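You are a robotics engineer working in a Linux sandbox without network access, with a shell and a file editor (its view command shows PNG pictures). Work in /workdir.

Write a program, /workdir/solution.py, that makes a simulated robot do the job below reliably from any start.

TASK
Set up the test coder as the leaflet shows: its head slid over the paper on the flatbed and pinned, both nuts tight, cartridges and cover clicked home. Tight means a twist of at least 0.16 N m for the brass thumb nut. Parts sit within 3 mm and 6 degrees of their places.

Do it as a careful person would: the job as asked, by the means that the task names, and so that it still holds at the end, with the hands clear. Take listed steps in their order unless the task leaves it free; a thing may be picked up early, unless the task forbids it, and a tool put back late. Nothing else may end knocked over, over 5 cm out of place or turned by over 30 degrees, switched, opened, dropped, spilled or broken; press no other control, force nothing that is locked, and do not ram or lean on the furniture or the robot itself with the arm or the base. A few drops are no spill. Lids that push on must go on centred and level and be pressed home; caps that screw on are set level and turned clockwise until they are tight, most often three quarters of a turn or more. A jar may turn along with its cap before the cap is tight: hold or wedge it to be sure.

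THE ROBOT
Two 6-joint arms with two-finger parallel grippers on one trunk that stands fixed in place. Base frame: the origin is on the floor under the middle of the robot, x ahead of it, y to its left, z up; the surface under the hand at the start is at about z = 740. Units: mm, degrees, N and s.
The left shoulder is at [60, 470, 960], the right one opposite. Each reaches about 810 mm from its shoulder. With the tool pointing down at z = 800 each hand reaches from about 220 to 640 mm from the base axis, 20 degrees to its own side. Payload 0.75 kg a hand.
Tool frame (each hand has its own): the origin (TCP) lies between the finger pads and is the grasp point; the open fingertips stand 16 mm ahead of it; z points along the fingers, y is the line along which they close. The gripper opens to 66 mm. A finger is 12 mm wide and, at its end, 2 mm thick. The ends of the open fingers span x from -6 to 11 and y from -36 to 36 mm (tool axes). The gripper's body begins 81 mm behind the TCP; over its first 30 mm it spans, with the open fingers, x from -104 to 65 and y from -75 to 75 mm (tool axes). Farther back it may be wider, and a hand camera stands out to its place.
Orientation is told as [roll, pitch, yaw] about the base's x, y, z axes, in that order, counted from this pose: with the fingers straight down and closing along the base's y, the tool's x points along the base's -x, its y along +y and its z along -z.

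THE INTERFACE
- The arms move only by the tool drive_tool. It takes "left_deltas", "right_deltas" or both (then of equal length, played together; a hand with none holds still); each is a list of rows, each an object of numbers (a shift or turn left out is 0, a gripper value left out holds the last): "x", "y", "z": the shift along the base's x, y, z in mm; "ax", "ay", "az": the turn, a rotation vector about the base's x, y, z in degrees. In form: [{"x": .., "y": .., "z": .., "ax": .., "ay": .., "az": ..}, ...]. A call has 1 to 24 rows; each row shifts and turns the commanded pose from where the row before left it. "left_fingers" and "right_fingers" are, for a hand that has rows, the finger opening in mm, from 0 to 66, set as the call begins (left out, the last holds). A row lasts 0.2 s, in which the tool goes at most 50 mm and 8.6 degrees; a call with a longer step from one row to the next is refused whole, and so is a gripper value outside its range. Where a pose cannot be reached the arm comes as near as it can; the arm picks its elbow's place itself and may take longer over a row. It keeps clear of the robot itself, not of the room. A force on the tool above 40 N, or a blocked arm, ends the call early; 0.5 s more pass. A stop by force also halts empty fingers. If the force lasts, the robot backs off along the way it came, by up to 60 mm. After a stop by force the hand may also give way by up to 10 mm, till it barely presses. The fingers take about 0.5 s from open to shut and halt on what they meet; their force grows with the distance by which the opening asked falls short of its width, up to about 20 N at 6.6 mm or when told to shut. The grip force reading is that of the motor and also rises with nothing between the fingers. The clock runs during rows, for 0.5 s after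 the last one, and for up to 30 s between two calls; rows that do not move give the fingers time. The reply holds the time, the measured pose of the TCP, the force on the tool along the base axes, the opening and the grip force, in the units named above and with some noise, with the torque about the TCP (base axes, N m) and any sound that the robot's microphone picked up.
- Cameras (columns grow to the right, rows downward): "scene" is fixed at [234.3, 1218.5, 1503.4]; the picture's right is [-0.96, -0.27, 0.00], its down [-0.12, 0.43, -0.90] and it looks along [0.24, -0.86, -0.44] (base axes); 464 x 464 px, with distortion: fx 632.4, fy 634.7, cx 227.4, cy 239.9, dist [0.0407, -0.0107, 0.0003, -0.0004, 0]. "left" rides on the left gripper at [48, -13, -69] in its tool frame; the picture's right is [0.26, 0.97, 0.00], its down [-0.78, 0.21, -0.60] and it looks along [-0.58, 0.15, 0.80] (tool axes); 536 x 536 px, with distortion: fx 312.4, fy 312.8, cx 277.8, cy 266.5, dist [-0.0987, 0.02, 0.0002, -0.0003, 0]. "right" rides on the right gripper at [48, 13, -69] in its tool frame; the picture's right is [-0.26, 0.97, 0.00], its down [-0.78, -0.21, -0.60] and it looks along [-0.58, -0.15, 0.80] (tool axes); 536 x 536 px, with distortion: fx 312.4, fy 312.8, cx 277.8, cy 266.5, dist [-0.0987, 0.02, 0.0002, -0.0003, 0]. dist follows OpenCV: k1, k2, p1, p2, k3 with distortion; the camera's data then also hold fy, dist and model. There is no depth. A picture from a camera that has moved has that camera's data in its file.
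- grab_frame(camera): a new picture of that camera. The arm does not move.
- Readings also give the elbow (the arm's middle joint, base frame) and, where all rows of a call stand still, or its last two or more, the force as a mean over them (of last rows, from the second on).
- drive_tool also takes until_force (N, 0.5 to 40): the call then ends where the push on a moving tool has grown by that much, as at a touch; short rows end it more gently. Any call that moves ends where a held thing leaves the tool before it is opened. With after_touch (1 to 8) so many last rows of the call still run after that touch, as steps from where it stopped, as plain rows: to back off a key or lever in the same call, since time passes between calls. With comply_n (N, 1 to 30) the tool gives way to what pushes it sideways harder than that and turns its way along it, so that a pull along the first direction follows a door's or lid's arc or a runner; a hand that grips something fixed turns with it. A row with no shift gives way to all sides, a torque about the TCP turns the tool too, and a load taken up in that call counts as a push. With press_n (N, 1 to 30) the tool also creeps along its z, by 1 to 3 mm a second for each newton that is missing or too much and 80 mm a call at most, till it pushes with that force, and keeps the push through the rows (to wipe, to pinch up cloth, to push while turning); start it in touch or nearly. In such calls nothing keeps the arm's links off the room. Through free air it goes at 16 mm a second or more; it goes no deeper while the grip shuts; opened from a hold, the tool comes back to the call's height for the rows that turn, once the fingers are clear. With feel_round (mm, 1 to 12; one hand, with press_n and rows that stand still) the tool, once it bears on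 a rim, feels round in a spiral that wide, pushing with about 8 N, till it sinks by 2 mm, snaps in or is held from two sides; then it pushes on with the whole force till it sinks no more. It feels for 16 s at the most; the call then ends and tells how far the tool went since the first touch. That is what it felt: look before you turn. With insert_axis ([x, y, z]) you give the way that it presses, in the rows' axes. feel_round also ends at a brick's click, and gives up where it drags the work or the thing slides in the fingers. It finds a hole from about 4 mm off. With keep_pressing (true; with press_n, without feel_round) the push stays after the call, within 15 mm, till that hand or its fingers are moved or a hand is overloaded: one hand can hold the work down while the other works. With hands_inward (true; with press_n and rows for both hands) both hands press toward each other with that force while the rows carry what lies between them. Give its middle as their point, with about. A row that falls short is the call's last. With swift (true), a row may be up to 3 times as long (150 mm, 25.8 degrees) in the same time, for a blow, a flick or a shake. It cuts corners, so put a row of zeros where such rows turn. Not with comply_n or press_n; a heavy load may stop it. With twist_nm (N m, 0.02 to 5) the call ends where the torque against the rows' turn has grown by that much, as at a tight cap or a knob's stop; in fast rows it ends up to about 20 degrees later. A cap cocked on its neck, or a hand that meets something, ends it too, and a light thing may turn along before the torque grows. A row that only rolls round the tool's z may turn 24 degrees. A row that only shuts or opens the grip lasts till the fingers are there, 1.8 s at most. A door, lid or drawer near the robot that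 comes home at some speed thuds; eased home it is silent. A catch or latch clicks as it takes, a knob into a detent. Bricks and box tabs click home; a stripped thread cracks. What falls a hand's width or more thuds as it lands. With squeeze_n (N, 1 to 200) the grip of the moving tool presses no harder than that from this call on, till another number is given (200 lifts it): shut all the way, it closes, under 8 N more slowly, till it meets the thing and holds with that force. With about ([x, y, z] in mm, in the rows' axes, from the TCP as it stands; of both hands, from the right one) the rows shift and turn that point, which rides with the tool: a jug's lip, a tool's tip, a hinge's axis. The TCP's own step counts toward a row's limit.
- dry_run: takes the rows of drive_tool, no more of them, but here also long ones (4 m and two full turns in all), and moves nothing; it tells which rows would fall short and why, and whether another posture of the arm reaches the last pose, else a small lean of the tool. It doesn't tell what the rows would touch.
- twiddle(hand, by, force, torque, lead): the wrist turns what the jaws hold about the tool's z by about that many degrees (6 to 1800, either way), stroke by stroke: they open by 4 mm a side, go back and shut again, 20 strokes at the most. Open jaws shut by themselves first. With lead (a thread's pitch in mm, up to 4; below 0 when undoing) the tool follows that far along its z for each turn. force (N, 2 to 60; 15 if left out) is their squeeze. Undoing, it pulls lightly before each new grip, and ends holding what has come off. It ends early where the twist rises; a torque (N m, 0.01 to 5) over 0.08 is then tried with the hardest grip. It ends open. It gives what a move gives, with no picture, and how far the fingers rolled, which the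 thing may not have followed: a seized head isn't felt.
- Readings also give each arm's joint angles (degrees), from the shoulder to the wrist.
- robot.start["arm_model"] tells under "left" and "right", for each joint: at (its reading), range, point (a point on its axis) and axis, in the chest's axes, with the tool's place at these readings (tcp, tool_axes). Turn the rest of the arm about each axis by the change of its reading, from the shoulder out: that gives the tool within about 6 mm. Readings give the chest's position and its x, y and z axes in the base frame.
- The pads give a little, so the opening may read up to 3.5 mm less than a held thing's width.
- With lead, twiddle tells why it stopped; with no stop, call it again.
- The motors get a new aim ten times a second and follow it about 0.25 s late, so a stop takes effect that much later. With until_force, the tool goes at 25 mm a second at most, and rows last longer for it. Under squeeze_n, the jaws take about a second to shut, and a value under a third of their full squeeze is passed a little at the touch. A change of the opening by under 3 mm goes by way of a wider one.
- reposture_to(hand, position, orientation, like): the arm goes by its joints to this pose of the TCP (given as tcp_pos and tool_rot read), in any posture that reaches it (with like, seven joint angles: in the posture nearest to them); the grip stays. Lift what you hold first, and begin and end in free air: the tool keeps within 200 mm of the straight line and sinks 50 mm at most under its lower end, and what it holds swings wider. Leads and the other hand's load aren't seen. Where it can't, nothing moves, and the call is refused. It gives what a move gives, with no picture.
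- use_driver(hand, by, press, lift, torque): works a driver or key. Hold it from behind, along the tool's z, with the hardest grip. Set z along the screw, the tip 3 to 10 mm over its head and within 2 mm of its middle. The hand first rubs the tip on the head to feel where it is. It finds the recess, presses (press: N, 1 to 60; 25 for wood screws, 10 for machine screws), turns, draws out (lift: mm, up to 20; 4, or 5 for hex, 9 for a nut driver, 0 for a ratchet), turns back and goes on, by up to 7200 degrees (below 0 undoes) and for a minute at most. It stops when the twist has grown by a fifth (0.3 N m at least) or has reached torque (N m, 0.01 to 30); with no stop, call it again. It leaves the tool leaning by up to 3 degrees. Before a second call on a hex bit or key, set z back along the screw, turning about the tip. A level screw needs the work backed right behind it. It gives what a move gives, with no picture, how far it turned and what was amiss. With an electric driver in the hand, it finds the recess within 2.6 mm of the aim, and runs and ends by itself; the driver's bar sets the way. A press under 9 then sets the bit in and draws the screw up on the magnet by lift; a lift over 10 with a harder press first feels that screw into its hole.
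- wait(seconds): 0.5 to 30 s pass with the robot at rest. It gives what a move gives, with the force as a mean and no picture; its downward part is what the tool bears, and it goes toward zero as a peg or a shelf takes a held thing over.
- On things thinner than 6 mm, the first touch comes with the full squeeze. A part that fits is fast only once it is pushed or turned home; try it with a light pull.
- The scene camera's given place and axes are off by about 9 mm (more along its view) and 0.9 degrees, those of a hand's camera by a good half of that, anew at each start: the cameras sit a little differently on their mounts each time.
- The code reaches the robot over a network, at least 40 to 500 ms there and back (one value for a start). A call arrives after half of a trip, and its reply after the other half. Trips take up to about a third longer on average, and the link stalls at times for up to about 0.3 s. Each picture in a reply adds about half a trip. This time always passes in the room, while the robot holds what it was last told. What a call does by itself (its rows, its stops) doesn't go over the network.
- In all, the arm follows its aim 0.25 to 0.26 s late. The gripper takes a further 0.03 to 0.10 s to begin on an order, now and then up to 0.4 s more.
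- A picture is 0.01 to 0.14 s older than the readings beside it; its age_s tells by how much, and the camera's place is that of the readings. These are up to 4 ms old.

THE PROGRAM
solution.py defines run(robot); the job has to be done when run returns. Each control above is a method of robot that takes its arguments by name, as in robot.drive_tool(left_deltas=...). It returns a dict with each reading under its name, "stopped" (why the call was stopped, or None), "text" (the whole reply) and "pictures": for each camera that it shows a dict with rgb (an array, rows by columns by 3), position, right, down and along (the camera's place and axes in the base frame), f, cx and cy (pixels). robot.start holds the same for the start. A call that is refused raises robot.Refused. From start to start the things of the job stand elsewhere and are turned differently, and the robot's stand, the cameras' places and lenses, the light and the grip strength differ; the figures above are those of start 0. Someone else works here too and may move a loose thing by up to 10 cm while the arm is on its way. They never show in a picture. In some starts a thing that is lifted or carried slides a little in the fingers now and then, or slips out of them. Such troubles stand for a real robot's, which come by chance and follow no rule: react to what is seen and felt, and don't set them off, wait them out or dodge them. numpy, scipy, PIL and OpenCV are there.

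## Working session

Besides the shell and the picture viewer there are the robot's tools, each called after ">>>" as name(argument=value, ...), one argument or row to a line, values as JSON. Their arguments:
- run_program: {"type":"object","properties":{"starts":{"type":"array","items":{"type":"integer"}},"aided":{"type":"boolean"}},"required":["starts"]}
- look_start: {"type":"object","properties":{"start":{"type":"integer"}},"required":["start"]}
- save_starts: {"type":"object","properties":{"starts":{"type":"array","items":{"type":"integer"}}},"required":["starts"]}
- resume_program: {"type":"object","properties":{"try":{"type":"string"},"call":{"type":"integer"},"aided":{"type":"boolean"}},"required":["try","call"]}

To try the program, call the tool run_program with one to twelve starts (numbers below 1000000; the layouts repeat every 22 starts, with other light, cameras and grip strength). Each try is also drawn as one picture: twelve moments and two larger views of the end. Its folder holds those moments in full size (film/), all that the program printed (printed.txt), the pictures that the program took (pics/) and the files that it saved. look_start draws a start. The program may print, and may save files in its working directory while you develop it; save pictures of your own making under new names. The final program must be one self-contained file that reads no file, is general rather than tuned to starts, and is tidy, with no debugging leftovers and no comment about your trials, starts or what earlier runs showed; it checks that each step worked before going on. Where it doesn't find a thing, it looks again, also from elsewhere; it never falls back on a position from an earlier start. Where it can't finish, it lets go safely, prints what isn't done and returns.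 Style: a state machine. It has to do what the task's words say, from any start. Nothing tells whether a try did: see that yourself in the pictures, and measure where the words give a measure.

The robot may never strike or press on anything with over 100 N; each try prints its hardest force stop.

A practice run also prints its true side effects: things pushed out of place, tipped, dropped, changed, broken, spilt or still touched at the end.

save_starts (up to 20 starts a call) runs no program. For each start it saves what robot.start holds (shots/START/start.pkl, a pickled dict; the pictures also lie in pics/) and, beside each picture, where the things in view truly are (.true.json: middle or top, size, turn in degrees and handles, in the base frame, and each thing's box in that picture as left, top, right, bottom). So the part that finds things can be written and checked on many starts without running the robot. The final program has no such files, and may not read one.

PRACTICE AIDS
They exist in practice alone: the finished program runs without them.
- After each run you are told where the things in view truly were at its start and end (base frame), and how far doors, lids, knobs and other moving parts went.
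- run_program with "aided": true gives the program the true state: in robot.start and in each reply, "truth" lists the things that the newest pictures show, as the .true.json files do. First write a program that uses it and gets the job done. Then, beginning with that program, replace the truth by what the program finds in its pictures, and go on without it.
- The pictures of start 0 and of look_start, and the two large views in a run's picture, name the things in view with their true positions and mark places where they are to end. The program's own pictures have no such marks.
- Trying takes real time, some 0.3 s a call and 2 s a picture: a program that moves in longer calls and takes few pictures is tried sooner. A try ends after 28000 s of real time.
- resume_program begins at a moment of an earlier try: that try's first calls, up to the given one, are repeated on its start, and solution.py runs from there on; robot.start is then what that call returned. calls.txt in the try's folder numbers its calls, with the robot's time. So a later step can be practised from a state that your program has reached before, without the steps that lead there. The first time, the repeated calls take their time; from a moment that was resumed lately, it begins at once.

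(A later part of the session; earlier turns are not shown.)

```bash
cd /workdir; cat src/p5_*.py src/p6_*.py
```

```text
from p4_things import *  # local
# ---------------------------------------------------------------------------------------------
# The arms: kinematics, calibration against the coder, and moves that allow for joint friction.
# Joint vectors hold the six joints that move, as the motors read them.
# ---------------------------------------------------------------------------------------------

LINKS = np.array([305.9, 300.05, 199.8])
ELBOW_BEND = 11.22
JOINT_LOW = np.array([-170, -95, 22, -150, 14, -171])
JOINT_HIGH = np.array([170, 66, 165, 150, 122, 171])
PLAY = np.array([0.12, 0.74, 0.42, 0.16, 0.16, 0.17])
SCATTER = np.array([0.08, 0.14, 0.25, 0.11, 0.16, 0.11])
GIVE = np.array([0.15, 0.15, 0.14, 0.6, 0.6, 0.6])
MOUNTS = {"left": from_vector((47.75, -12.64, -68.6, -31.13, -23.98, 72.45)),
          "right": from_vector((47.8, 12.7, -69.86, -25.66, -33.36, 100.8))}
FINGERS_DOWN = np.diag([-1.0, 1.0, -1.0])
ROW_SHIFT, ROW_TURN, ROW_ROLL, ROWS_A_CALL = 48.0, 8.3, 22.0, 24
BLOCKED = 4.2


def about(axis, angle):
    """Rotation matrices about the y axis (1) or the z axis (2), for an array of angles."""
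    c, s = np.cos(angle * RAD), np.sin(angle * RAD)
    R = np.zeros(np.shape(angle) + (3, 3))
    i, j = (axis + 1) % 3, (axis + 2) % 3
    R[..., axis, axis], R[..., i, i], R[..., j, j], R[..., i, j], R[..., j, i] = 1, c, c, -s, s
    return R


class Chain:
    """An arm's links at the joint vectors q, in the robot's base frame."""

    def __init__(self, q, side, links=LINKS):
        q = np.moveaxis(np.asarray(q, float), -1, 0)
        plane = about(2, side * q[0])
        forearm = plane @ about(1, q[1] + q[2])
        rolled = forearm @ about(2, side * q[3])
        R = rolled @ about(1, q[4]) @ about(2, side * q[5])
        self.shoulder = np.array([60, -470 * side, 960.0]) + 0 * R[..., 0]
        self.elbow = self.shoulder + links[0] * (plane @ about(1, q[1] + ELBOW_BEND))[..., 2]
        self.wrist = self.elbow + links[1] * forearm[..., 2]
        self.tool = np.zeros(R.shape[:-2] + (4, 4))
        self.tool[..., :3, :3], self.tool[..., :3, 3], self.tool[..., 3, 3] = R, self.wrist + links[2] * R[..., 2], 1
        self.axes = np.stack([side * plane[..., 2], plane[..., 1], plane[..., 1], side * forearm[..., 2],
                              rolled[..., 1], side * R[..., 2]], -2)
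        self.pivots = np.stack([self.shoulder, self.shoulder, self.elbow] + [self.wrist] * 3, -2)

    def torques(self, force, place):
        """The torque (N m) at each joint of a force on the hand."""
        return (np.cross(place[..., None, :] - self.pivots, force) * self.axes).sum(-1) / 1000

    def sag(self):
        """How far the arm's weight takes each joint from its aim."""
        weight = -7.85 * EZ
        upper = self.torques(weight, 0.32 * self.shoulder + 0.68 * self.elbow) * (1, 1, 0, 0, 0, 0)
        lower = self.torques(weight, 0.45 * self.elbow + 0.55 * self.wrist) * (1, 1, 1, 0, 0, 0)
        hand = self.torques(weight, (self.tool @ (-8, 0, -125, 1))[..., :3])
        return GIVE * (upper + lower + hand)


def solve(T, side, links=LINKS):
    """Joint vectors for tool poses in the robot's base frame; not a number where out of reach."""
    R = T[..., :3, :3]
    x, y, z = np.moveaxis(T[..., :3, 3] - links[2] * R[..., 2] - (60, -470 * side, 960), -1, 0)
    heading, rise, span = np.arctan2(y, x) / RAD, np.arctan2(np.hypot(x, y), z) / RAD, np.sqrt(x * x + y * y + z * z)
    with np.errstate(invalid="ignore"):
        upper = rise - np.arccos((links[0] ** 2 + span ** 2 - links[1] ** 2) / (2 * links[0] * span)) / RAD
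        lower = rise + np.arccos((links[1] ** 2 + span ** 2 - links[0] ** 2) / (2 * links[1] * span)) / RAD
    W = np.swapaxes(about(2, heading) @ about(1, lower), -1, -2) @ R
    return np.stack([side * heading, upper - ELBOW_BEND, lower - upper + ELBOW_BEND,
                     side * np.arctan2(W[..., 1, 2], W[..., 0, 2]) / RAD,
                     np.arccos(np.clip(W[..., 2, 2], -1, 1)) / RAD,
                     side * np.arctan2(W[..., 2, 1], -W[..., 2, 0]) / RAD], -1)


def differences(A, B):
    """Like `difference`, for rows of poses."""
    turns = Rotation.from_matrix(A[:, :3, :3] @ np.swapaxes(B[:, :3, :3], 1, 2)).as_rotvec(degrees=True)
    return np.c_[A[:, :3, 3] - B[:, :3, 3], turns]


def between(A, B, shares):
    """Poses on the straight way from A to B."""
    step = difference(B, A)
    return np.array([displaced(A, share * step) for share in shares])


def eased(rows):
    """Shares of the way at the end of each row, for a move that starts and stops gently."""
    speeds = np.minimum(1, np.minimum(np.arange(1, rows + 1) / 1.5, np.arange(rows, 0, -1) / 2.5))
    return np.cumsum(speeds) / speeds.sum()


class Calibration:
    """Where the tool truly is, in the coder's frame, at given joint readings.

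    It is learnt from sightings: camera poses found by fitting the coder's shape to pictures. The
    unknowns are the base's pose, the joints' offsets, the links' lengths and the camera's mount.
    """

    SPREAD = np.r_[60, 60, 4, 0.35, 0.35, 5, 1.2, 0.6, 0.7, 2.8, 2.5, 2.5, 1.2, 1.2, 1.0, 0.6, 0.4, 0.6, 0.2, 0.2, 0.2]
    READING_NOISE = np.diag(np.square([0.4, 0.4, 0.4, 0.08, 0.08, 0.08]))

    def __init__(self, side, mount):
        self.side, self.rough_mount, self.rough_base = side, mount, np.eye(4)
        self.values = np.zeros(21)
        self.sightings = []
        self.adopt(self.values)

    def adopt(self, values):
        self.base = displaced(self.rough_base, values[:6])
        self.offsets, self.links = values[6:12], LINKS + values[12:15]
        self.mount = displaced(self.rough_mount, values[15:])

    def place(self, base=None, mount=None):
        self.rough_base = self.rough_base if base is None else base
        self.rough_mount = self.rough_mount if mount is None else mount
        self.adopt(self.values)
        if self.sightings:
            self.refit()

    def chain(self, q):
        return Chain(q + self.offsets, self.side, self.links)

    def tool(self, q):
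        return self.base @ self.chain(q).tool

    def joints(self, T):
        return solve(inverse(self.base) @ T, self.side, self.links) - self.offsets

    def learn(self, q, camera, covariance):
        self.sightings.append((q, camera, np.linalg.cholesky(np.linalg.inv(covariance + self.READING_NOISE)).T))
        self.refit()

    def refit(self):
        q, cameras, whiten = (np.array(column) for column in zip(*self.sightings[-80:]))

        def misfit(values):
            self.adopt(values)
            return np.einsum("nij,nj->ni", whiten, differences(self.tool(q) @ self.mount, cameras))

        for _ in range(2):
            now = misfit(self.values)
            J = np.stack([(misfit(self.values + 0.01 * e) - now) / 0.01 for e in np.eye(21)], -1).reshape(-1, 21)
            w = np.repeat(1 / (1 + (now ** 2).sum(1) / 50) ** 0.5 if len(q) > 3 else np.ones(len(q)), 6)
            normal = J.T @ (J * w[:, None]) + np.diag(self.SPREAD ** -2)
            self.values = self.values - np.linalg.solve(normal, J.T @ (w * now.ravel()) + self.values / self.SPREAD ** 2)
        self.adopt(self.values)


class Arm:
    """Drives one arm. Poses given to it are true tool poses in the coder's frame.

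    A joint only moves once its aim leads it by its play. So every move first takes up the play in
    the direction of travel, and the estimate of the aim is corrected by how the joints follow it.
    """

    def __init__(self, robot, name):
        self.robot, self.name, self.side = robot, name, 1 if name == "right" else -1
        self.calibration = Calibration(self.side, MOUNTS[name])
        self.trim = np.zeros(6)
        self.has_clicked = False
        self.take(robot.start)
        self.forget_aim()

    def take(self, reply):
        R = Rotation.from_euler("xyz", reply[self.name + "_tool_rot"], degrees=True).as_matrix()
        by_motors = np.delete(np.array(reply[self.name + "_joint angles"], float), 2)
        by_pose = solve(pose(reply[self.name + "_tcp_pos"], R @ FINGERS_DOWN), self.side)
        self.q = by_pose if np.abs(by_pose - by_motors).max() < 0.5 else by_motors
        self.force = np.array(reply[self.name + "_contact_force"], float)
        self.twist = float(reply[self.name + "_moment"][2])
        self.opening = float(reply[self.name + "_gripper_width"])
        self.has_clicked = self.has_clicked or any(sound in str(reply.get("heard")) for sound in ("snap", "click"))
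        self.reply = reply

    def forget_aim(self):
        self.aim = Chain(self.q - Chain(self.q, self.side).sag(), self.side).tool
        self.doubt = (2 * PLAY + 0.3) ** 2
        self.ways = np.zeros(6)

    @property
    def tool(self):
        return displaced(self.calibration.tool(self.q), self.trim)

    def joints(self, T):
        return self.calibration.joints(displaced(T, -self.trim))

    def slack(self):
        """How far each joint's aim leads it."""
        return np.nan_to_num(solve(self.aim, self.side) - self.q + Chain(self.q, self.side).sag())

    @property
    def is_blocked(self):
        return self.force[2] > BLOCKED

    def send(self, aims, fingers=None, row_turn=ROW_TURN, **options):
        """Plays the aims as rows. Tells whether all of them were played."""
        rows = []
        for aim in aims:
            step = difference(aim, self.aim)
            parts = int(max(np.linalg.norm(step[:3]) / ROW_SHIFT, np.linalg.norm(step[3:]) / row_turn)) + 1
            rows += [dict(zip(("x", "y", "z", "ax", "ay", "az"), np.round(step / parts, 4).tolist()))] * parts
            self.aim = aim
        if fingers is not None:
            options[self.name + "_fingers"] = float(np.clip(fingers, 0, OPEN))
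        for first in range(0, len(rows), ROWS_A_CALL):
            self.take(self.robot.drive_tool(**{self.name + "_deltas": rows[first:first + ROWS_A_CALL]}, **options))
            if self.reply["stopped"]:
                self.forget_aim()
                return False
        return True

    def aims_along(self, path, pushes=None):
        """Aims that take the joints along the path, and the way each joint last goes."""
        path = np.vstack([self.q, path])
        ways, slacks = np.zeros(6), []
        last = path[0].copy()
        for k in range(1, len(path)):
            ahead = path[min(k + 1, len(path) - 1)] - last
            moving = np.abs(ahead) > 0.025
            ways[moving], last[moving] = np.sign(ahead[moving]), path[k, moving]
            slacks.append(ways * PLAY)
        chain = Chain(path, self.side)
        aims = path - chain.sag() + np.array(slacks[:1] + slacks)
        if pushes is not None:
            forces = np.vstack([np.zeros(3), pushes]) @ self.calibration.base[:3, :3]
            aims += GIVE * chain.torques(forces[:, None], chain.tool[:, :3, 3])
        aims[:, 2] = np.maximum(aims[:, 2], ELBOW_BEND + 3)
        return list(Chain(aims, self.side).tool), ways

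    def follow(self, path, free=True, rest=0, pushes=None, fingers=None):
        """Goes along a path of joint vectors; in free air the arm learns where its aim is."""
        before = self.q
        aims, ways = self.aims_along(path, pushes)
        if not self.send(aims + aims[-1:] * rest, fingers):
            return False
        self.doubt += np.minimum(0.4, 0.05 + 0.01 * np.abs(self.q - before).sum()) ** 2 + (0.2 * PLAY * (ways - self.ways)) ** 2
        self.ways = np.where(ways == 0, self.ways, ways)
        if free and not self.is_blocked:
            self.correct_aim(ways, before)
        return True

    def correct_aim(self, ways, before):
        """A joint that has moved trails its aim by its play, and none trails it by more."""
        slack, moved = self.slack(), self.q - before
        ways = np.where(ways == 0, np.sign(moved) * (np.abs(moved) > SCATTER), ways)
        trailing = np.where(ways == 0, np.clip(slack, -PLAY, PLAY), ways * PLAY)
        gain = self.doubt / (self.doubt + SCATTER ** 2)
        self.doubt *= 1 - gain * np.abs(ways)
        self.aim = Chain(self.q - Chain(self.q, self.side).sag() + slack + gain * (trailing - slack), self.side).tool

    def swing(self, stops, speed=1.0, fingers=None):
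        """Goes through the given joint vectors, all joints in step between one and the next."""
        corners = np.vstack([self.q, stops])
        path = np.vstack([np.linspace(a, b, 12, endpoint=False) for a, b in zip(corners, corners[1:])] + [corners[-1]])
        tools = Chain(path, self.side).tool
        steps = differences(tools[1:], tools[:-1])
        rows = np.maximum(np.linalg.norm(steps[:, :3], axis=1) / ROW_SHIFT, np.linalg.norm(steps[:, 3:], axis=1) / ROW_TURN)
        rows = np.r_[0, np.cumsum(rows + 1e-6)]
        marks = rows[-1] * eased(int(rows[-1] / (0.95 * speed) + 2.5))
        return self.follow(np.stack([np.interp(marks, rows, joint) for joint in path.T], 1), rest=1, fingers=fingers)

    def line_to(self, goal, step):
        """Joint vectors on the straight way to a pose, about `step` mm apart."""
        start, way = self.tool, difference(goal, self.tool)
        rows = int(max(np.linalg.norm(way[:3]) / step, np.linalg.norm(way[3:]) / 5) + 1.5)
        path = np.array([self.joints(T) for T in between(start, goal, eased(rows))])
        return path[np.isfinite(path).all(1)]

    def glide(self, goal, step=12.0, free=True, rest=1, fingers=None):
        """Goes straight to a pose."""
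        path = self.line_to(goal, step)
        return len(path) > 0 and self.follow(path, free, rest, fingers=fingers)

    def rub(self, point, shifts, forces):
        """Shifts a point that rides with the tool while it bears down with these forces.

        The wrist alone moves it sideways, since a turn of the shoulder or the elbow would upset the force.
        """
        chain, base = self.calibration.chain(self.q), self.calibration.base[:3, :3]
        slopes = np.c_[np.cross(chain.axes, apply(chain.tool, point) - chain.pivots) @ base.T * RAD, chain.axes[:, 2]]
        slopes *= np.array([0, 1, 0, 1, 1, 1])[:, None]
        path = self.q + shifts @ np.linalg.solve(slopes @ slopes.T + 0.05 * np.eye(6), slopes[:, :3]).T
        path[:, 1] = np.maximum.accumulate(np.maximum(path[:, 1], self.q[1] + 0.03))
        return self.follow(path, False, 1, np.outer(np.broadcast_to(forces, len(path)), -EZ))

    def ease(self):
        """Takes the load off the hand: the aim goes to the middle of each joint's play."""
        self.ways = np.zeros(6)
        self.send([Chain(self.q - Chain(self.q, self.side).sag(), self.side).tool])

    def roll(self, angle, step=ROW_ROLL, fingers=None, **options):
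        """Turns the hand about its own axis, once the fingers have gone to their opening."""
        aims = [self.aim @ spin(share * angle) for share in np.linspace(0, 1, int(abs(angle) / step) + 2)[1:]]
        return self.send([self.aim] * (0 if fingers is None else 4) + aims, fingers, ROW_ROLL + 1, **options)

    def miss(self, goal, point=TIP):
        """How far a point that rides with the tool lies from where it would at the goal."""
        return apply(self.tool, point) - apply(goal, point)

    def settle(self, goal, tolerance=0.5, point=TIP, tries=4):
        """Corrects until the point lies within the tolerance of where it would at the goal."""
        for _ in range(tries):
            if np.linalg.norm(self.miss(goal, point) * (1, 1, 0.5)) < tolerance or not self.glide(goal, 4.0):
                break
        return np.linalg.norm(self.miss(goal, point) * (1, 1, 0.5)) < 2 * tolerance

    def set_fingers(self, opening, **options):
        self.send([self.aim] * 2, opening, **options)
from p5_arm import *  # local
# ---------------------------------------------------------------------------------------------
# Finding the coder and the leaflet.
# ---------------------------------------------------------------------------------------------

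TABLE_HEIGHT = 740.0


def grow(mask, pixels):
    return cv2.dilate(mask.astype(np.uint8), np.ones((2 * pixels + 1,) * 2, np.uint8)) > 0


def on_table(x, y, heading, z=0.0):
    return pose((x, y, z), turn((0, 0, heading)))


def placed(points, placings):
    """The points for each placing, a row of x, y and heading."""
    return points @ np.swapaxes(about(2, placings[:, 2]), 1, 2) + np.c_[placings[:, :2], 0 * placings[:, 2]][:, None]


def flatbed_guesses(view, count=5):
    """Likely poses of the coder in the robot's base frame: white paper on a grey bed on a warm table."""
    along = np.linspace(-95, 75, 7)
    round_bed = np.r_[grid(along, (-150, 250), [0]), grid([-135], np.linspace(-100, 200, 8), [0])]
    groups = ((grid(along, (-32, 0, 32), [BED]), (0.7, 0)), (grid(along, (-105, -72, 72, 105), [BED]), (-0.7, -0.5)),
              (grid(along[:4], (140, 175, 205), [BED]), (-0.3, -0.5)), (round_bed, (0.2, 1)))
    tones = cv2.GaussianBlur(np.log(view.tones), (0, 0), 2)
    traits = np.dstack([tones.mean(2) / 0.3, (tones[:, :, 0] - tones[:, :, 2]) / 0.07])
    traits = np.clip(traits - np.percentile(traits[~view.blind], (25, 75), 0).mean(0), -1, 1) * ~view.blind[:, :, None]
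    traits = cv2.copyMakeBorder(cv2.GaussianBlur(traits, (0, 0), 3)[1:-1, 1:-1], 1, 1, 1, 1, cv2.BORDER_CONSTANT)
    placings = grid(np.arange(250, 700, 14), np.arange(-450, 450, 12), np.arange(-30, 31, 7.5))
    merit = sum(view.sample(traits, view.project(placed(points + TABLE_HEIGHT * EZ, placings))).mean(1) @ signs
                for points, signs in groups)
    chosen = []
    for k in np.argsort(-merit)[:800]:
        if len(chosen) < count and all(np.linalg.norm((placings[k] - other) * (1, 1, 3)) > 40 for other in chosen):
            chosen.append(placings[k])
    return [on_table(*placing, TABLE_HEIGHT) for placing in chosen]


def fit_coder(view, coder, guess, others=(), search=False):
    """The pose at which the view shows the coder, given how far off the view's own pose may be."""
    frame = pose(view.eye)
    if not search:
        return fit_shape([view], coder, guess, (8, 8, 8, 2, 2, 2), (8, 5, 3, 2), frame, others)
    trace = Trace(view, coder.at(guess), others)
    if len(trace.index) < 100:
        return Fit(guess, np.eye(6), 0.0, 0.0)
    angles = np.arange(-6, 6.1, 0.6)
    moves, _ = best_moves(trace, frame, grid([0], [0], [0], angles, angles, angles), 4, reach=50)
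    fits = [fit_shape([view], coder, frame @ from_vector(move) @ inverse(frame) @ guess, (40, 40, 25, 5, 5, 5),
                      (14, 12, 9, 6, 4, 3, 2), frame, others, guess) for move in moves]
    return max(fits, key=lambda fit: fit.share)


# How dark the leaflet's print is, in squares of 30 mm.
LEAFLET_PRINT = np.array([[int(c) for c in row] for row in (
    "22133200000000", "13111120012211", "46534322322532", "11211211210011", "11110012211001",
    "24411003732561", "01112223333431", "11101441014320", "23414784029860", "34411341127650")], float).ravel()
LEAFLET_SLOPE = np.array([0.5, 0, 0.866])
LEAFLET = Shape().hull([(x, y, z) for y in (-212, 212) for x, z in ((-2, 0), (151, 267), (195, 0), (160, 267))])


def find_leaflet(views, coder):
    """The leaflet's pose, from how well its print matches the views, and that match (up to 1)."""
    squares = grid(np.arange(285, 14, -30), np.arange(195, -196, -30))
    points = np.outer(squares[:, 0], LEAFLET_SLOPE) + np.outer(squares[:, 1], EY)
    images = []
    for view in views:
        free = np.pad(~(view.blind | grow(view.outline_mask(coder), 2))[1:-1, 1:-1], 1).astype(np.float32)
        grey = cv2.GaussianBlur(np.log(view.tones).mean(2) * free, (0, 0), 6)
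        images.append(np.dstack([grey / np.maximum(cv2.GaussianBlur(free, (0, 0), 6), 1e-3), free]))

    def best_of(placings):
        merit, seen = np.zeros(len(placings)), np.zeros(len(placings))
        for view, image in zip(views, images):
            samples = view.sample(image, view.project(placed(points, placings)))
            w = samples[..., 1] > 0.9
            n = w.sum(1) + 1e-6
            a, b = (w * (v - ((w * v).sum(1) / n)[:, None]) for v in (-samples[..., 0], LEAFLET_PRINT))
            merit += n * (a * b).sum(1) / np.sqrt(((a * a).sum(1) + 0.002 * n) * (b * b).sum(1) + 1e-9)
            seen += n
        k = np.argmax(merit / np.sqrt(seen))
        return placings[k], merit[k] / max(seen[k], 40)

    rough, _ = best_of(grid(np.arange(140, 440, 14), np.arange(-300, 560, 12), np.arange(-30, 31, 7.5)))
    fine, match = best_of(rough + grid(np.arange(-15, 16, 3), np.arange(-12, 13, 3), np.arange(-7.5, 8, 1.5)))
    return on_table(*fine), match
```

```bash
cd /workdir; cat src/p8_*.py src/p9_*.py
```

```text
from p7_parts import *  # local
# ---------------------------------------------------------------------------------------------
# The scene, free space and the choice of grasps.
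# ---------------------------------------------------------------------------------------------

HOVER, LET_GO = 45.0, 9.0
SPARE_OPENINGS = ((20, 0), (10, 1.0))
SKEWS = [(a, 0, b) for a in (0, 12, -12, 24, -24, 34, -34) for b in (0, 14, -14) if a or b]
FINGER_ROOM, BODY_ROOM, ARM_ROOM, FAR = 1.5, 4.0, 42.0, 30.0


@functools.lru_cache(64)
def hand_points(opening):
    """Points over the hand in its tool frame, and the room that each needs."""
    sections = np.array(FINGER_SECTIONS)[::-1]
    fingers = []
    for z in (16, 11, 5, -2, -10, -19, -28, -38, -48, -58, -68):
        x0, x1, y0, y1 = (np.interp(z, sections[:, 0], sections[:, k]) for k in range(1, 5))
        ring = [(x, y) for x in np.linspace(x0, x1, 3 if z > -15 else 4) for y in (y0, y1)]
        fingers += [(x, side * (opening / 2 + y), z) for x, y in ring for side in (1, -1)]
    body = []
    for box in HAND_BOXES:
        spans = np.reshape(box, (3, 2))
        points = grid(*(np.linspace(a, b, int((b - a) / 24) + 2) for a, b in spans))
        body += list(points[(points[:, :, None] == spans).any((1, 2))])
    return np.array(fingers + body), np.r_[[FINGER_ROOM] * len(fingers), [BODY_ROOM] * len(body)]


class Obstacles:
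    """Convex solids on the table."""

    def __init__(self, shapes):
        self.solids = [planes for shape in shapes for planes in shape.solids]
        self.boxes = [(c.min(0), c.max(0)) for shape in shapes for c in shape.corners]

    def gaps(self, X, cap=FAR):
        """How far each point lies from the solids and the table, up to the cap."""
        flat = X.reshape(-1, 3)
        gaps = np.minimum(flat[:, 2], cap)
        x, y, z = flat.T.copy()
        low, high = flat.min(0) - cap, flat.max(0) + cap
        for planes, (a, b) in zip(self.solids, self.boxes):
            if (a < high).all() and (b > low).all():
                near = np.flatnonzero((z < b[2] + cap) & (x > a[0] - cap) & (x < b[0] + cap)
                                      & (y > a[1] - cap) & (y < b[1] + cap))
                gaps[near] = np.minimum(gaps[near], (flat[near] @ planes[:, :3].T + planes[:, 3]).max(1))
        return gaps.reshape(X.shape[:-1])

    def room(self, arm, q, opening, load=None):
        """The least spare room round the arm at each of the joint vectors q."""
        points, needs = hand_points(round(opening))
        if load is not None:
            points, needs = np.vstack([points, load]), np.r_[needs, np.zeros(len(load))]
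        chain = arm.calibration.chain(q)
        tools = arm.calibration.base @ chain.tool
        hand = self.gaps(points @ np.swapaxes(tools[:, :3, :3], 1, 2) + tools[:, None, :3, 3]) - needs
        forearm = apply(arm.calibration.base, np.linspace(chain.elbow, chain.wrist, 7, axis=1))
        return np.minimum(hand.min(1), self.gaps(forearm, ARM_ROOM + FAR).min(1) - ARM_ROOM)


class Scene:
    """What is known of the table, in the coder's frame."""

    def __init__(self):
        self.frame, self.head = coder_frame(), coder_head()
        self.head_y = HEAD_PARKED
        self.is_found = False
        self.leaflet = None
        self.table = None
        self.parts = []

    def placed_head(self):
        return self.head.at(pose((0, self.head_y, 0)))

    def coder(self):
        return self.frame + self.placed_head()

    def place_of(self, seat):
        return shifted(seat.pose, self.head_y * seat.is_on_head * EY)

    def standing(self, but=None):
        """The shapes of all things on the table other than the coder."""
        shapes = [part.shape for part in self.parts if part.holder is None and part is not but]
        return shapes + ([] if self.leaflet is None else [LEAFLET.at(self.leaflet)])

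    def solids(self, but=None):
        return [planes for shape in self.standing(but) for planes in shape.solids]

    def obstacles(self, but=None):
        return Obstacles([self.coder()] + self.standing(but))


def within_range(q):
    with np.errstate(invalid="ignore"):
        return ((q > JOINT_LOW) & (q < JOINT_HIGH)).all(-1)


def strain(q):
    """A cost for postures near full stretch, a straight wrist or a joint's end."""
    return ((np.maximum(0, 48 - q[:, 2]) / 14) ** 2 + (np.maximum(0, 30 - q[:, 4]) / 10) ** 2
            + (np.maximum(0, q[:, 4] - 114) / 8) ** 2 + (np.maximum(0, np.abs(q[:, 5]) - 155) / 12) ** 2)


def raised(T, height):
    T = T.copy()
    T[..., 2, 3] += height
    return T


def reach_costs(arm, tools):
    """What it costs the arm to stand at each tool pose; infinite where it cannot."""
    q = arm.calibration.joints(tools)
    lean = np.arccos(np.clip(-tools[:, 2, 2], -1, 1)) / RAD
    return np.where(within_range(q) & (lean < 80), (lean / 30) ** 2 + strain(q), np.inf)


def way_costs(arm, obstacles, tools, opening, ways, load=None):
    """What it costs to come to each tool pose from the end of its way; infinite where it is barred."""
    stops = np.array([tools] * 3)
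    stops[..., :3, 3] += np.multiply.outer((0, 0.45, 1), np.broadcast_to(ways, (len(tools), 3)))
    costs = np.maximum(reach_costs(arm, stops[0]), reach_costs(arm, stops[2]))
    q = arm.calibration.joints(stops)
    index = np.flatnonzero(np.isfinite(costs) & (np.ptp(q[:, :, 3:], axis=0).max(1) < 60))
    room = np.full(len(index), FAR)
    for postures in q:
        if len(index):
            room = np.minimum(room, obstacles.room(arm, postures[index], opening, load))
            index, room = index[room > 0], room[room > 0]
    result = np.full(len(tools), np.inf)
    result[index] = costs[index] + 2 * np.exp(-room / 2) + 0.3 * np.exp(-room / 10)
    return result


class Move:
    """A tool pose at which a hand takes or leaves a part, and the way from there to free air."""

    def __init__(self, cost, hand=None, tool=None, way=None, opening=None, grasp=None, place=None):
        self.cost, self.hand, self.tool, self.way = cost, hand, tool, way
        self.opening, self.grasp, self.place = opening, grasp, place


NO_MOVE = Move(np.inf)


def cheapest(moves):
    return min(moves, key=lambda move: move.cost, default=NO_MOVE)


def pick_moves(hand, obstacles, kind, T, grasps, skews=((0, 0, 0),)):
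    """For each grasp, the best way to take a part that lies at T.

    A skew turns the tool away from the grasp; the part then turns into it as the fingers shut.
    """
    best = [NO_MOVE] * len(grasps)
    places = T @ kind.twins
    aligned = places @ np.array([grasp.pose for grasp in grasps])[:, None]
    widths = np.array([grasp.width for grasp in grasps])
    for skew in skews:
        tools = aligned @ pose(PINCH, turn(skew)) @ pose(-PINCH)
        usable = (np.abs(aligned[..., 2, 1]) < kind.level_grip) & (tools[..., 2, 2] < -0.2)
        skewed = np.linalg.norm(skew) * RAD
        for width, (spare, price), upward in itertools.product(set(widths), SPARE_OPENINGS, (False, True)):
            opening = width / np.cos(skewed) + spare + 20 * np.sin(skewed)
            least = price + (skewed / 0.25) ** 2 + 0.2 * upward + 2 * max(0, opening - spare + 12 - OPEN) / 6
            wanting = np.array([move.cost > least + grasp.cost + 1.0 for move, grasp in zip(best, grasps)])
            rows, columns = np.nonzero(usable & (wanting & (widths == width))[:, None])
            if len(rows) and opening - spare + 6 < OPEN and not (upward and skew[0]):
                chosen = tools[rows, columns]
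                ways = HOVER * (np.tile(EZ, (len(rows), 1)) if upward else -chosen[:, :3, 2])
                costs = least + way_costs(hand, obstacles, chosen, min(opening, OPEN), ways)
                for k in np.flatnonzero(np.isfinite(costs)):
                    grasp = grasps[rows[k]]
                    if costs[k] + grasp.cost < best[rows[k]].cost:
                        best[rows[k]] = Move(costs[k] + grasp.cost, hand, chosen[k], ways[k], min(opening, OPEN), grasp,
                                             places[columns[k]])
    return best


def place_moves(hand, obstacles, places, grasps, lead):
    """For each grasp, the best way to set a part down at one of the places, from straight above."""
    best = [NO_MOVE] * len(grasps)
    tools = places @ np.array([grasp.pose for grasp in grasps])[:, None]
    widths = np.array([grasp.width for grasp in grasps])
    way = (lead + 15) * EZ
    for width in set(widths):
        rows, columns = np.nonzero((tools[..., 2, 2] < -0.2) & (widths == width)[:, None])
        costs = way_costs(hand, obstacles, tools[rows, columns], width + LET_GO, way) if len(rows) else []
        for k in np.flatnonzero(np.isfinite(costs)):
            if costs[k] < best[rows[k]].cost:
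                best[rows[k]] = Move(costs[k], hand, tools[rows[k], columns[k]], way, width + LET_GO, grasps[rows[k]],
                                     places[columns[k]])
    return best


def seat_moves(hand, obstacles, place, seat, grasps):
    """For each grasp, the best way to seat a part; a nut must be held along its axis to be turned."""
    moves = place_moves(hand, obstacles, place @ seat.kind.twins, grasps, seat.lead)
    return [NO_MOVE if seat.kind is NUT and grasp.pose[2, 2] > -0.997 else move for grasp, move in zip(grasps, moves)]


def free_spots(scene, obstacles, radius):
    """Places on the table or the flatbed with that much room round them."""
    spots = grid(*(np.arange(low + radius + 25, high - radius - 25, 26) for low, high in scene.table), [0])
    spots[:, 2] = ground(spots)
    ring = np.vstack([np.c_[circle(0, 0, r, 10), np.zeros(10)] for r in (radius / 2, radius)])
    X = spots[:, None] + ring
    spots = spots[((ground(X) == spots[:, 2:]) & ~on_rack(X)).all(1)]
    columns = spots[:, None] + np.vstack([ring + z * EZ for z in (12, 35, 60)])
    return spots[obstacles.gaps(columns, 12).min(1) > 10]


class Relay:
    """Places to set a part down so that it can be taken anew for one of the `onward` ways to seat it.

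    Where no such way can follow, a place counts by how near to upright the part rests there.
    """

    DEAD_END = 20.0

    def __init__(self, scene, obstacles, kind, onward):
        self.kind, self.obstacles = kind, obstacles
        self.onward = sorted(onward, key=lambda way: way.cost + way.grasp.cost)[:60]
        spots = free_spots(scene, obstacles, kind.radius)
        from_robot = np.linalg.norm(apply(inverse(onward[0].hand.calibration.base), spots)[:, :2], axis=1)
        self.spots = spots[np.argsort(from_robot)[:160]]
        self.stances = [spin(heading) @ stance for stance in kind.stances
                        for heading in range(0, 360 // len(kind.twins) if abs(stance[2, 2]) > 0.9 else 360, 20)]
        then = np.full((len(self.stances), len(self.spots)), self.DEAD_END)
        for way in self.onward:
            then = np.minimum(then, self.reach(way.hand, way.grasp) + way.cost + way.grasp.cost)
        askew = np.array([1 - stance[2, 2] for stance in self.stances])
        self.extra = 2 * askew[:, None] * (kind is not PIN) + (np.abs(self.spots[:, 1]) < 50 + kind.radius)
        self.then = then

    def turns(self, stance, grasp):
        """The twins of a stance in which the part can be held with this grasp."""
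        places = stance @ self.kind.twins
        tools = places @ grasp.pose
        return places[(np.abs(tools[:, 2, 1]) < self.kind.level_grip) & (tools[:, 2, 2] < -0.25)]

    def reach(self, hand, grasp, wanted=True):
        """For each stance and spot, what it costs the hand to hold the part there."""
        costs = np.full((len(self.stances), len(self.spots)), np.inf)
        for row, stance, columns in zip(costs, self.stances, np.broadcast_to(wanted, costs.shape)):
            tools = self.turns(stance, grasp) @ grasp.pose
            if len(tools) and columns.any():
                tools = np.repeat(tools[None], columns.sum(), 0)
                tools[..., :3, 3] += self.spots[columns, None]
                row[columns] = reach_costs(hand, tools.reshape(-1, 4, 4)).reshape(columns.sum(), -1).min(1)
        return costs

    def estimate(self, hand, grasp):
        hopeful = self.then + self.extra < self.then.min() + 5
        return min((self.reach(hand, grasp, hopeful) + self.then + self.extra).min(), self.DEAD_END)

    def best_move(self, hand, grasp):
        costs = self.reach(hand, grasp) + self.then + self.extra
        best, tried = NO_MOVE, 0
        for row, column in zip(*np.unravel_index(np.argsort(costs, axis=None)[:300], costs.shape)):
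            if costs[row, column] >= best.cost - 0.7 or tried > (12 if best.cost < self.DEAD_END else 50):
                break
            places = pose(self.spots[column]) @ self.turns(self.stances[row], grasp)
            (move,) = place_moves(hand, self.obstacles, places, [grasp], 15)
            if move.cost < np.inf:
                tried += 1
                then = [self.DEAD_END]
                for taker in (hand, hand.other):
                    ways = [way for way in self.onward if way.hand is taker]
                    if ways:
                        picks = pick_moves(taker, self.obstacles, self.kind, move.place, [way.grasp for way in ways])
                        then += [pick.cost + way.cost for pick, way in zip(picks, ways)]
                move.cost += min(then) + self.extra[row, column]
                best = cheapest([best, move])
        return best
from p8_plan import *  # local
# ---------------------------------------------------------------------------------------------
# Finding loose parts: colour tells where to look, and the edges tell what lies there.
# ---------------------------------------------------------------------------------------------

# For each colour, as seen against the table's: the hue, how far it may stray, the least strength.
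HUES = {"green": (158, 32, 0.2), "red": (-5, 22, 0.3), "orange": (47, 18, 0.28), "yellow": (86, 24, 0.22),
        "blue": (243, 25, 0.36)}
CELL = 5.0
RESTING = (8, 8, 0.5, 0.4, 0.4, 15)


def ramp(x):
    return np.clip(x + 0.5, 0, 1)


def colour_match(view, pixels, colour):
    """How much the pixels look like this colour, from 0 to 1."""
    tones = np.log(view.sample(view.tones, pixels[None])[0]) - view.table_tone
    a, b = tones[:, 0] - tones[:, 1], tones[:, 1] - tones[:, 2]
    if colour == "dark":
        unlike_table = np.maximum(ramp((-0.05 - b) / 0.05), ramp((-0.6 - tones.mean(1)) / 0.2))
        return unlike_table * ramp((0.33 - np.hypot(a, b)) / 0.1)
    if colour == "table":
        return ramp((0.06 - np.hypot(a, b)) / 0.03) * ramp((tones.mean(1) + 0.5) / 0.1)
    hue, stray, least = HUES[colour]
    off = np.abs((np.arctan2(b, a) / RAD - hue + 180) % 360 - 180)
    return ramp((np.hypot(a, b) - least) / 0.12) * ramp((stray - off) / 8)


def seen_points(view, X, solids):
    """The indices and pixels of those points that the view shows."""
    pixels = view.project(X)
    index = np.flatnonzero(view.shows(pixels))
    index = index[~hidden(view.eye, X[index], solids)]
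    return index, pixels[index]


def table_tone(views, X, solids):
    """The colour that the views mostly show at the points X."""
    pixels = [(view, seen_points(view, X, solids)[1]) for view in views]
    return np.log(np.median(np.vstack([view.sample(view.tones, p[None])[0] for view, p in pixels if len(p)]), 0))


def colour_maps(views, colours, solids, X):
    """For each colour how much of it the views show at the points X, and how well they are seen."""
    count, sums = np.zeros(len(X)), np.zeros((len(colours), len(X)))
    for view in views:
        index, pixels = seen_points(view, X, solids)
        if len(index):
            weight = (300 / np.linalg.norm(X[index] - view.eye, axis=1)) ** 2
            count[index] += weight
            sums[:, index] += [weight * colour_match(view, pixels, colour) for colour in colours]
    return sums / np.maximum(count, 1e-6), count


def table_extent(views, scene, area):
    """The spans in x and y of the table's top, within the area."""
    xs, ys = (np.arange(low, high, CELL) for low, high in area)
    (bare,), _ = colour_maps(views, ["table"], scene.coder().solids + scene.solids(), grid(xs, ys, [1]))
    bare = cv2.morphologyEx((bare > 0.5).astype(np.uint8).reshape(len(xs), -1), cv2.MORPH_OPEN, np.ones((5, 5)))
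    _, labels, stats, _ = cv2.connectedComponentsWithStats(bare)
    large = np.flatnonzero(stats[1:, cv2.CC_STAT_AREA] > 0.3 * stats[1:, cv2.CC_STAT_AREA].max(initial=1)) + 1
    rows, columns = np.nonzero(np.isin(labels, large))
    return np.array([np.percentile(xs[rows], (0.2, 99.8)), np.percentile(ys[columns], (0.2, 99.8))]) if len(rows) else area


def colour_spots(views, colours, solids, area):
    """For each colour, the places in the area where most views show a spot of it, best first."""
    xs, ys = (np.arange(low, high, CELL) for low, high in area)
    cells = grid(xs, ys, [0])
    on_coder = grow(((ground(cells) > 0) | on_rack(cells)).reshape(len(xs), -1), 1)
    spots = {colour: [] for colour in colours}
    for height, wanted in ((9, colours), (34, [colour for colour in colours if colour in ("yellow", "red", "blue")])):
        X = cells + np.outer(ground(cells) + height, EZ)
        maps, count = colour_maps(views if wanted else [], wanted, solids, X)
        for colour, amount in zip(wanted, maps):
            seen = (count > 0).reshape(on_coder.shape) * (~on_coder if colour == "dark" else 1.0) * 1.0
            size = (8 if colour == "dark" else 6) / CELL
            inner, outer = (cv2.GaussianBlur(amount.reshape(seen.shape) ** 2 * seen, (0, 0), s)
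                            / (cv2.GaussianBlur(seen, (0, 0), s) + 0.1) for s in (size, 3 * size))
            peaks = (inner - 0.7 * outer) * seen
            tops = np.flatnonzero((peaks == cv2.dilate(peaks, np.ones((7, 7)))) & (peaks > 0.03))
            spots[colour] += [(peaks.flat[k], X[k]) for k in tops]
    for colour, found in spots.items():
        spots[colour] = []
        for _, X in sorted(found, key=lambda spot: -spot[0]):
            if all(np.linalg.norm((X - other)[:2]) > 11 for other in spots[colour]):
                spots[colour].append(X)
    return spots


def views_of(views, place, solids, most=4):
    """The nearest views that show this place."""
    X = place + np.array([(0, 0, 0), (12, 0, 4), (-12, 0, 4), (0, 12, 4), (0, -12, 4)])
    merits = [len(seen_points(view, X, solids)[0]) ** 2 / np.linalg.norm(view.eye - place) for view in views]
    return [views[k] for k in np.argsort(merits)[::-1][:most] if merits[k] > 0]


def in_the_way(views, place, radius, solids):
    """Those of the solids that may hide something round the place from one of the views."""
    if not solids:
        return []
    X = np.vstack([np.linspace(place, view.eye, int(np.linalg.norm(place - view.eye) / 15) + 2) for view in views])
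    planes, starts = stacked(solids)
    gaps = np.maximum.reduceat(planes[:, :3] @ X.T + planes[:, 3:], starts).min(1)
    return [solid for solid, gap in zip(solids, gaps) if gap < radius + 8]


def cover_of(views, points, colour, solids):
    """How much of these points has the colour, in each view that shows enough of them."""
    seen = [(view, seen_points(view, points, solids)[1]) for view in views]
    return [np.minimum(1, 1.3 * colour_match(view, pixels, colour)).mean()
            for view, pixels in seen if len(pixels) > 0.4 * len(points)]


def likeness(views, kind, fit, solids):
    """How much the views look as if the fitted part were there, from 0 to 1."""
    coloured = max(cover_of(views, apply(fit.pose, kind.insides[0]), kind.colour, solids), default=0)
    bare = np.mean([np.mean(cover_of(views, apply(fit.pose, points), "table", solids) or 0) for points in kind.insides])
    return fit.share * min(1, 0.5 + coloured / 0.6) * (1 - 0.5 * bare) * fit.expected / (fit.expected + 3)


def fit_resting(views, kind, T, solids, reaches=(6, 4, 3, 2)):
    fit = fit_shape(views, kind.shape, T, RESTING, reaches, pose(apply(T, kind.middle)), solids)
    fit.likeness = likeness(views, kind, fit, solids)
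    return fit


def fit_at_spot(views, kind, stance, spot, solids):
    """The best fit of a part in this stance whose body lies about the spot."""
    view, body = views[0], apply(stance, kind.insides[0].mean(0))
    centre = view.on_level(view.project(spot), ground(spot) + body[2])[0] if len(views) == 1 else spot
    scale = np.linalg.norm(centre - view.eye) / view.focal[0]
    reach = 0.5 * kind.radius + 2
    moves = grid(*[np.arange(-reach, reach, 1.8 * scale)] * 2, [0], [0], [0], [0])
    upright = abs(stance[2, 2]) > 0.9
    span = 1 if kind.is_round and upright else 180 if kind in (GUIDE, NUT, ROLLER) or len(kind.twins) == 2 and upright else 360
    guesses = []
    for heading in np.arange(0, span, 12):
        T = on_table(centre[0], centre[1], heading, ground(spot)) @ shifted(stance, -body * (1, 1, 0))
        trace = Trace(view, kind.shape.at(T), solids)
        if (trace.weight > 0.2).sum() > 8:
            for move, merit in zip(*best_moves(trace, np.eye(4), moves, 1 if span > 1 else 3, int(1.5 * reach / scale), 1.3)):
                guesses.append((merit / np.sqrt(trace.weight.sum()), heading, shifted(T, move[:3])))
    guesses.sort(key=lambda guess: -guess[0])
    unlike = [guess for guess in guesses if abs((guess[1] - guesses[0][1] + 180) % 360 - 180) > span / 3]
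    fits = [fit_resting(views, kind, T, solids) for _, _, T in guesses[:2 if unlike else 3] + unlike[:2]]
    return max(fits, key=lambda fit: fit.likeness, default=None)


def find_parts(views, scene, area, least=0.62):
    """Adds to the scene those of the missing parts that the views show within the area."""
    def is_missing(kind):
        return sum(part.kind is kind for part in scene.parts) < STOCK[kind]

    def is_taken(place):
        return clearance(place[None], scene.solids())[0] < 3

    def accept(fit, kind):
        if is_missing(kind) and not is_taken(apply(fit.pose, kind.middle)):
            scene.parts.append(Part(kind, fit.pose))
            scene.parts[-1].fit = fit  # dev

    coder = scene.coder().solids
    colours = [colour for colour in KEYS if any(kind.colour == colour and is_missing(kind) for kind in STOCK)]
    for colour, spots in colour_spots(views, colours, coder + scene.solids(), area).items():
        doubtful = []
        for stances in (slice(0, 1), slice(1, None)):
            for spot in spots[:10 if stances.start == 0 else 4]:
                kinds = [kind for kind in STOCK if kind.colour == colour and is_missing(kind)]
                near = views_of(views, spot, coder + scene.solids()) if kinds and not is_taken(spot) else []
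                if near:
                    solids = in_the_way(near, spot, 70, coder + scene.solids())
                    fits = [(fit_at_spot(near, kind, stance, spot, solids), kind)
                            for kind in kinds for stance in kind.stances[stances]]
                    fit, kind = max(fits, key=lambda each: each[0].likeness if each[0] else 0, default=(None, None))
                    if fit and fit.likeness > 0.76:
                        accept(fit, kind)
                    elif fit and fit.likeness > least:
                        doubtful.append((fit, kind))
        for fit, kind in sorted(doubtful, key=lambda each: -each[0].likeness):
            accept(fit, kind)
```

```bash
cd /workdir; cat src/p10_*.py
```

```text
from p9_find import *  # local
# ---------------------------------------------------------------------------------------------
# A hand: an arm that looks with its camera and finds its way round things.
# ---------------------------------------------------------------------------------------------

PARKED = np.array([0, -15, 100, 0, 95, 0.0])
TRAVEL_ROOM, TRAVEL_HEIGHT = 20.0, 90.0
SLIDING, PIVOTING = (0.8, 0.3, 0.8, 0.15, 0.15, 0.15), (2.0, 0.3, 2.0, 0.3, 3.0, 0.3)


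class Trouble(Exception):
    """A step did not work out; the state machine decides what to do about it."""


class Hand(Arm):
    def __init__(self, robot, name, scene):
        super().__init__(robot, name)
        self.scene = scene
        self.other = None
        self.part, self.grip = None, None
        self.is_parked = False
        self.table_tone = np.zeros(3)
        self.last_view = None

    @property
    def is_calibrated(self):
        return len(self.calibration.sightings) >= 4

    def view_of(self, picture):
        view = View(picture)
        self.q = solve(view.told @ inverse(MOUNTS[self.name]), self.side)
        view.q, view.opening, view.table_tone = self.q, self.opening, self.table_tone
        self.mask_fingers(view)
        view.pose = self.tool @ self.calibration.mount
        self.last_view = view
        return view

    def mask_fingers(self, view):
        view.blind = grow(view.seen_from(self.calibration.mount).outline_mask(finger_solids(view.opening)), 4)

    def snap(self):
        return self.view_of(self.robot.grab_frame(camera=self.name)["pictures"][self.name])

    def find_own_mount(self, views):
        mount, share = find_mount(views, MOUNTS[self.name])
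        if share > 0.4:
            self.calibration.place(mount=mount)
            for view in views:
                self.mask_fingers(view)

    def find_coder(self, view):
        """Finds the coder with no earlier knowledge of its place."""
        view.pose = view.told
        fits = [fit_coder(view, self.scene.coder(), guess, search=True) for guess in flatbed_guesses(view)]
        fit = max(fits, key=lambda each: each.share * min(each.expected, 200))
        if fit.share < 0.55 or fit.expected < 150:
            return False
        view.pose = inverse(fit.pose) @ view.told
        level = spin(turn_of(inverse(fit.pose))[2])
        self.calibration.place(shifted(level, (view.eye - apply(level, view.told[:3, 3])) * (1, 1, 0) - TABLE_HEIGHT * EZ))
        self.calibration.learn(self.q, view.pose, 4 * fit.covariance)
        return True

    def screens(self, but=None):
        """The solids, other than the coder, that may hide something from this hand's camera."""
        return self.scene.solids(but) + ([] if self.part is None else self.part.shape.at(self.tool).solids)

    def orient(self, view, free=True, with_head=True):
        """Corrects the view's pose, and the hand's, by the coder's edges in it."""
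        coder = self.scene.coder() if with_head else self.scene.frame
        others = self.screens() + ([] if with_head else self.scene.placed_head().solids)
        fit = fit_coder(view, coder, np.eye(4), others, search=not self.is_calibrated)
        if fit.share < 0.5 and fit.expected > 100 and self.is_calibrated:
            fit = fit_coder(view, coder, np.eye(4), others, search=True)
        view.share, view.expected = fit.share, fit.expected  # dev
        if fit.share < 0.5 or fit.share * fit.expected < 40:
            say('   orient failed %.2f %.0f' % (fit.share, fit.expected))  # dev
            return False
        measured, doubt = inverse(fit.pose) @ view.pose, 4 * fit.covariance
        before = self.tool  # dev
        if free:
            self.calibration.learn(self.q, measured, doubt)
        tool = self.calibration.tool(self.q)
        predicted, noise = tool @ self.calibration.mount, Calibration.READING_NOISE * (1 if free else 25)
        view.pose = displaced(predicted, noise @ np.linalg.solve(noise + doubt, difference(measured, predicted)))
        self.trim = difference(view.pose @ inverse(self.calibration.mount), tool)
        say('   orient %.2f %.0f' % (fit.share, fit.expected), difference(self.tool, before))  # dev
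        return True

    def fit_held(self, view):
        """Corrects where the held part lies. It can slide between the pads; a pivot needs clear proof."""
        part, pinch, views = self.part, pose(PINCH), [view.seen_from(self.calibration.mount)]
        slip = to_vector(inverse(pinch) @ part.pose @ self.grip.pose @ pinch) * (1, 0, 1, 0, 1, 0)

        def fitted(x, z, pivot, spread):
            guess = pinch @ from_vector(slip + (x, 0, z, 0, pivot, 0)) @ inverse(self.grip.pose @ pinch)
            return fit_shape(views, part.kind.shape, guess, spread, (8, 5, 3, 2), pinch)

        best = fitted(0, 0, 0, SLIDING)
        slid = likeliest(fitted(x, z, 0, SLIDING) for x in (-4, 0, 4) for z in (-4, 0, 4, 8))
        best = slid if slid.evidence > best.evidence + 0.05 * best.expected + 1 else best
        pivoted = likeliest(fitted(0, z, pivot, PIVOTING) for pivot in (0, 7, -7, 15, -15, 28, -28) for z in (0, 5))
        if pivoted.evidence > best.evidence + 0.1 * best.expected + 1 and np.linalg.norm(difference(pivoted.pose, best.pose)[3:]) > 3.5:
            best = pivoted
        view.held_fit = best.pose  # dev
        say('   held %.2f %.0f' % (best.share, best.expected), to_vector(inverse(pinch) @ view.held_fit @ self.grip.pose @ pinch), 'foot', view.held_fit[:3, 3] - part.pose[:3, 3])  # dev
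        if best.share > 0.45:
            part.pose = best.pose

    def look(self, free=True, with_head=True):
        view = self.snap()
        if self.part is not None and free:
            self.fit_held(view)
        if self.calibration.sightings:
            self.orient(view, free, with_head)
        else:
            self.find_coder(view)
        return view

    def sees(self, view, part):
        """Tells whether the view shows a part about where it should be, and corrects its pose."""
        solids = in_the_way([view], part.middle, part.kind.radius, self.scene.coder().solids + self.screens(part))
        fit = fit_resting([view], part.kind, part.pose, solids, (10, 6, 4, 3, 2))
        say('   sees', part.kind.name, '%.2f %.2f %.0f' % (fit.likeness, fit.share, fit.expected), difference(fit.pose, part.pose))  # dev
        view.target = (part.kind.name, fit.pose)  # dev
        if fit.likeness > 0.5:
            part.pose = fit.pose
        return fit.likeness > 0.5

    def load(self):
        return None if self.part is None else apply(self.part.pose, self.part.kind.skin)

    def route(self, goal, opening):
        """The postures to swing through on a free way to the goal, or None."""
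        obstacles, load = self.scene.obstacles(), self.load()
        ends = np.array([self.q, goal])
        end_rooms = np.minimum(obstacles.room(self, ends, opening, load), TRAVEL_ROOM)
        end_places = self.calibration.tool(ends)[:, :3, 3]
        height = TRAVEL_HEIGHT + (0 if self.part is None else self.part.kind.radius)

        def is_free(a, b, widening):
            q = np.linspace(a, b, int(np.abs((b - a) * (1, 1, 1, 0.5, 0.5, 0.3)).max() / 2) + 2)
            places = self.calibration.tool(q)[:, :3, 3]
            off = np.linalg.norm(places[:, None] - end_places, axis=2)
            if (places[:, 2] < np.minimum(end_places[:, 2] - 10 + 3 * widening * off, height).min(1)).any():
                return False
            return (obstacles.room(self, q, opening, load) > np.minimum(end_rooms - 3 + widening * off, TRAVEL_ROOM).min(1)).all()

        def stops(q, widening):
            lifted = [q - (0, lift, 0, 0, 0, 0) for lift in (5, 12, 24)]
            lifted += list(self.calibration.joints(np.array([raised(self.calibration.tool(q), up) for up in (30, 65, 110)])))
            drawn_in = [q + (0, -lift, bend, 0, 0, 0) for lift, bend in ((14, 16), (30, 32))] + [np.r_[q[0], PARKED[1:]]]
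            return [q] + [p for p in lifted + drawn_in if np.isfinite(p).all() and p[4] < JOINT_HIGH[4] and is_free(q, p, widening)]

        def length(way):
            steps = np.abs(np.diff(way, axis=0))
            return steps.max(1).sum() + 0.1 * steps.sum()

        for widening in (0.15, 0.05):
            for way in sorted(([self.q, a, b, goal] for a, b in itertools.product(stops(self.q, widening), stops(goal, widening))),
                              key=length):
                if is_free(way[1], way[2], widening):
                    return [b for a, b in zip(way, way[1:]) if np.abs(b - a).max() > 1e-6]
        return None

    def travel(self, goal, opening=None):
        """Goes to a posture round whatever is in the way, with the other hand parked."""
        if not np.isfinite(goal).all():
            raise Trouble("out of the " + self.name + " hand's reach")
        self.other.park()
        self.is_parked = False
        self.trim = np.zeros(6)
        way = self.route(goal, max(self.opening, opening or 0)) if self.scene.is_found else [goal]
        if way is None:
            raise Trouble("no free way for the " + self.name + " hand")
        if way and not self.swing(way, 1.0 if self.part is None else 0.7, opening):
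            raise Trouble("the " + self.name + " hand was stopped on its way")

    def park(self):
        if not self.is_parked:
            was, self.other.is_parked = self.other.is_parked, True
            try:
                self.travel(PARKED)
            finally:
                self.other.is_parked = was
            self.is_parked = True

    def withdraw(self, distance=HOVER):
        """Goes up or back, whichever leaves more room."""
        tools = np.array([[shifted(self.tool, share * distance * unit(EZ - back * self.tool[:3, 2]))
                           for share in (0.25, 0.5, 0.75, 1)] for back in (0, 0.4, 1, 2.5, 20)])
        q = self.joints_of(tools)
        reached = np.isfinite(q).all(2)
        room = np.full(reached.shape, -5.0)
        room[reached] = self.scene.obstacles().room(self, q[reached], self.opening, self.load())
        self.glide(tools[np.argmax(np.minimum(room, 4).sum(1) - 0.2 * np.arange(len(tools))), -1], 10.0, free=False, rest=0)

    def joints_of(self, tools):
        return np.array([self.joints(T) for T in tools.reshape(-1, 4, 4)]).reshape(tools.shape[:-2] + (6,))

    def outlooks(self, height):
        """Postures from which the camera looks down on this hand's part of the table."""
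        placings = grid((280, 380, 480), np.arange(-100, 600, 130), np.arange(-90, 91, 45), (0, 22))
        q = solve(np.array([pose((x, -self.side * y, TABLE_HEIGHT + height), turn(heading * EZ) @ turn(tilt * EY) @ FINGERS_DOWN)
                            for x, y, heading, tilt in placings]), self.side)
        q = q[within_range(q)]
        q = q[strain(q) < 1]
        return q[self.scene.obstacles().room(self, q, OPEN) > TRAVEL_ROOM] if self.scene.is_found else q

    def sights(self, postures, points):
        """How well each of the points would show from each posture, from 0 to 1."""
        solids = self.scene.coder().solids + self.scene.solids()
        merits = np.zeros((len(postures), len(points)))
        for merit, camera in zip(merits, self.calibration.tool(postures) @ self.calibration.mount):
            view = self.last_view.seen_from(camera)
            index = np.flatnonzero(view.shows(view.project(points), 25))
            index = index[~hidden(view.eye, points[index], solids)]
            merit[index] = np.minimum(1, 420 / np.linalg.norm(points[index] - view.eye, axis=1)) ** 3
        return merits

    def look_round(self, points, need, height=300):
        """Yields views from ever new postures, each showing most of what still needs to be seen."""
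        postures = self.outlooks(height)
        marks = self.scene.coder().edges[::25, Shape.PLACE] + 3 * EZ
        merits = self.sights(postures, np.vstack([points, marks]))
        merits, anchors = merits[:, :len(points)], 0.15 + np.minimum(merits[:, len(points):].mean(1) / 0.35, 1)
        fresh = np.ones(len(postures))
        while fresh.any():
            gains = fresh * np.minimum(merits, need).sum(1) / (1 + np.abs(postures - self.q).max(1) / 200)
            k = np.argmax(gains * (1 if self.is_calibrated else anchors ** 2))
            if gains[k] < 0.004 * len(points) and self.is_calibrated:
                return
            fresh[k] = 0
            self.travel(postures[k], OPEN)
            view = self.look()
            need[:] = np.maximum(0, need - self.sights(self.q[None], points)[0])
            yield view
```

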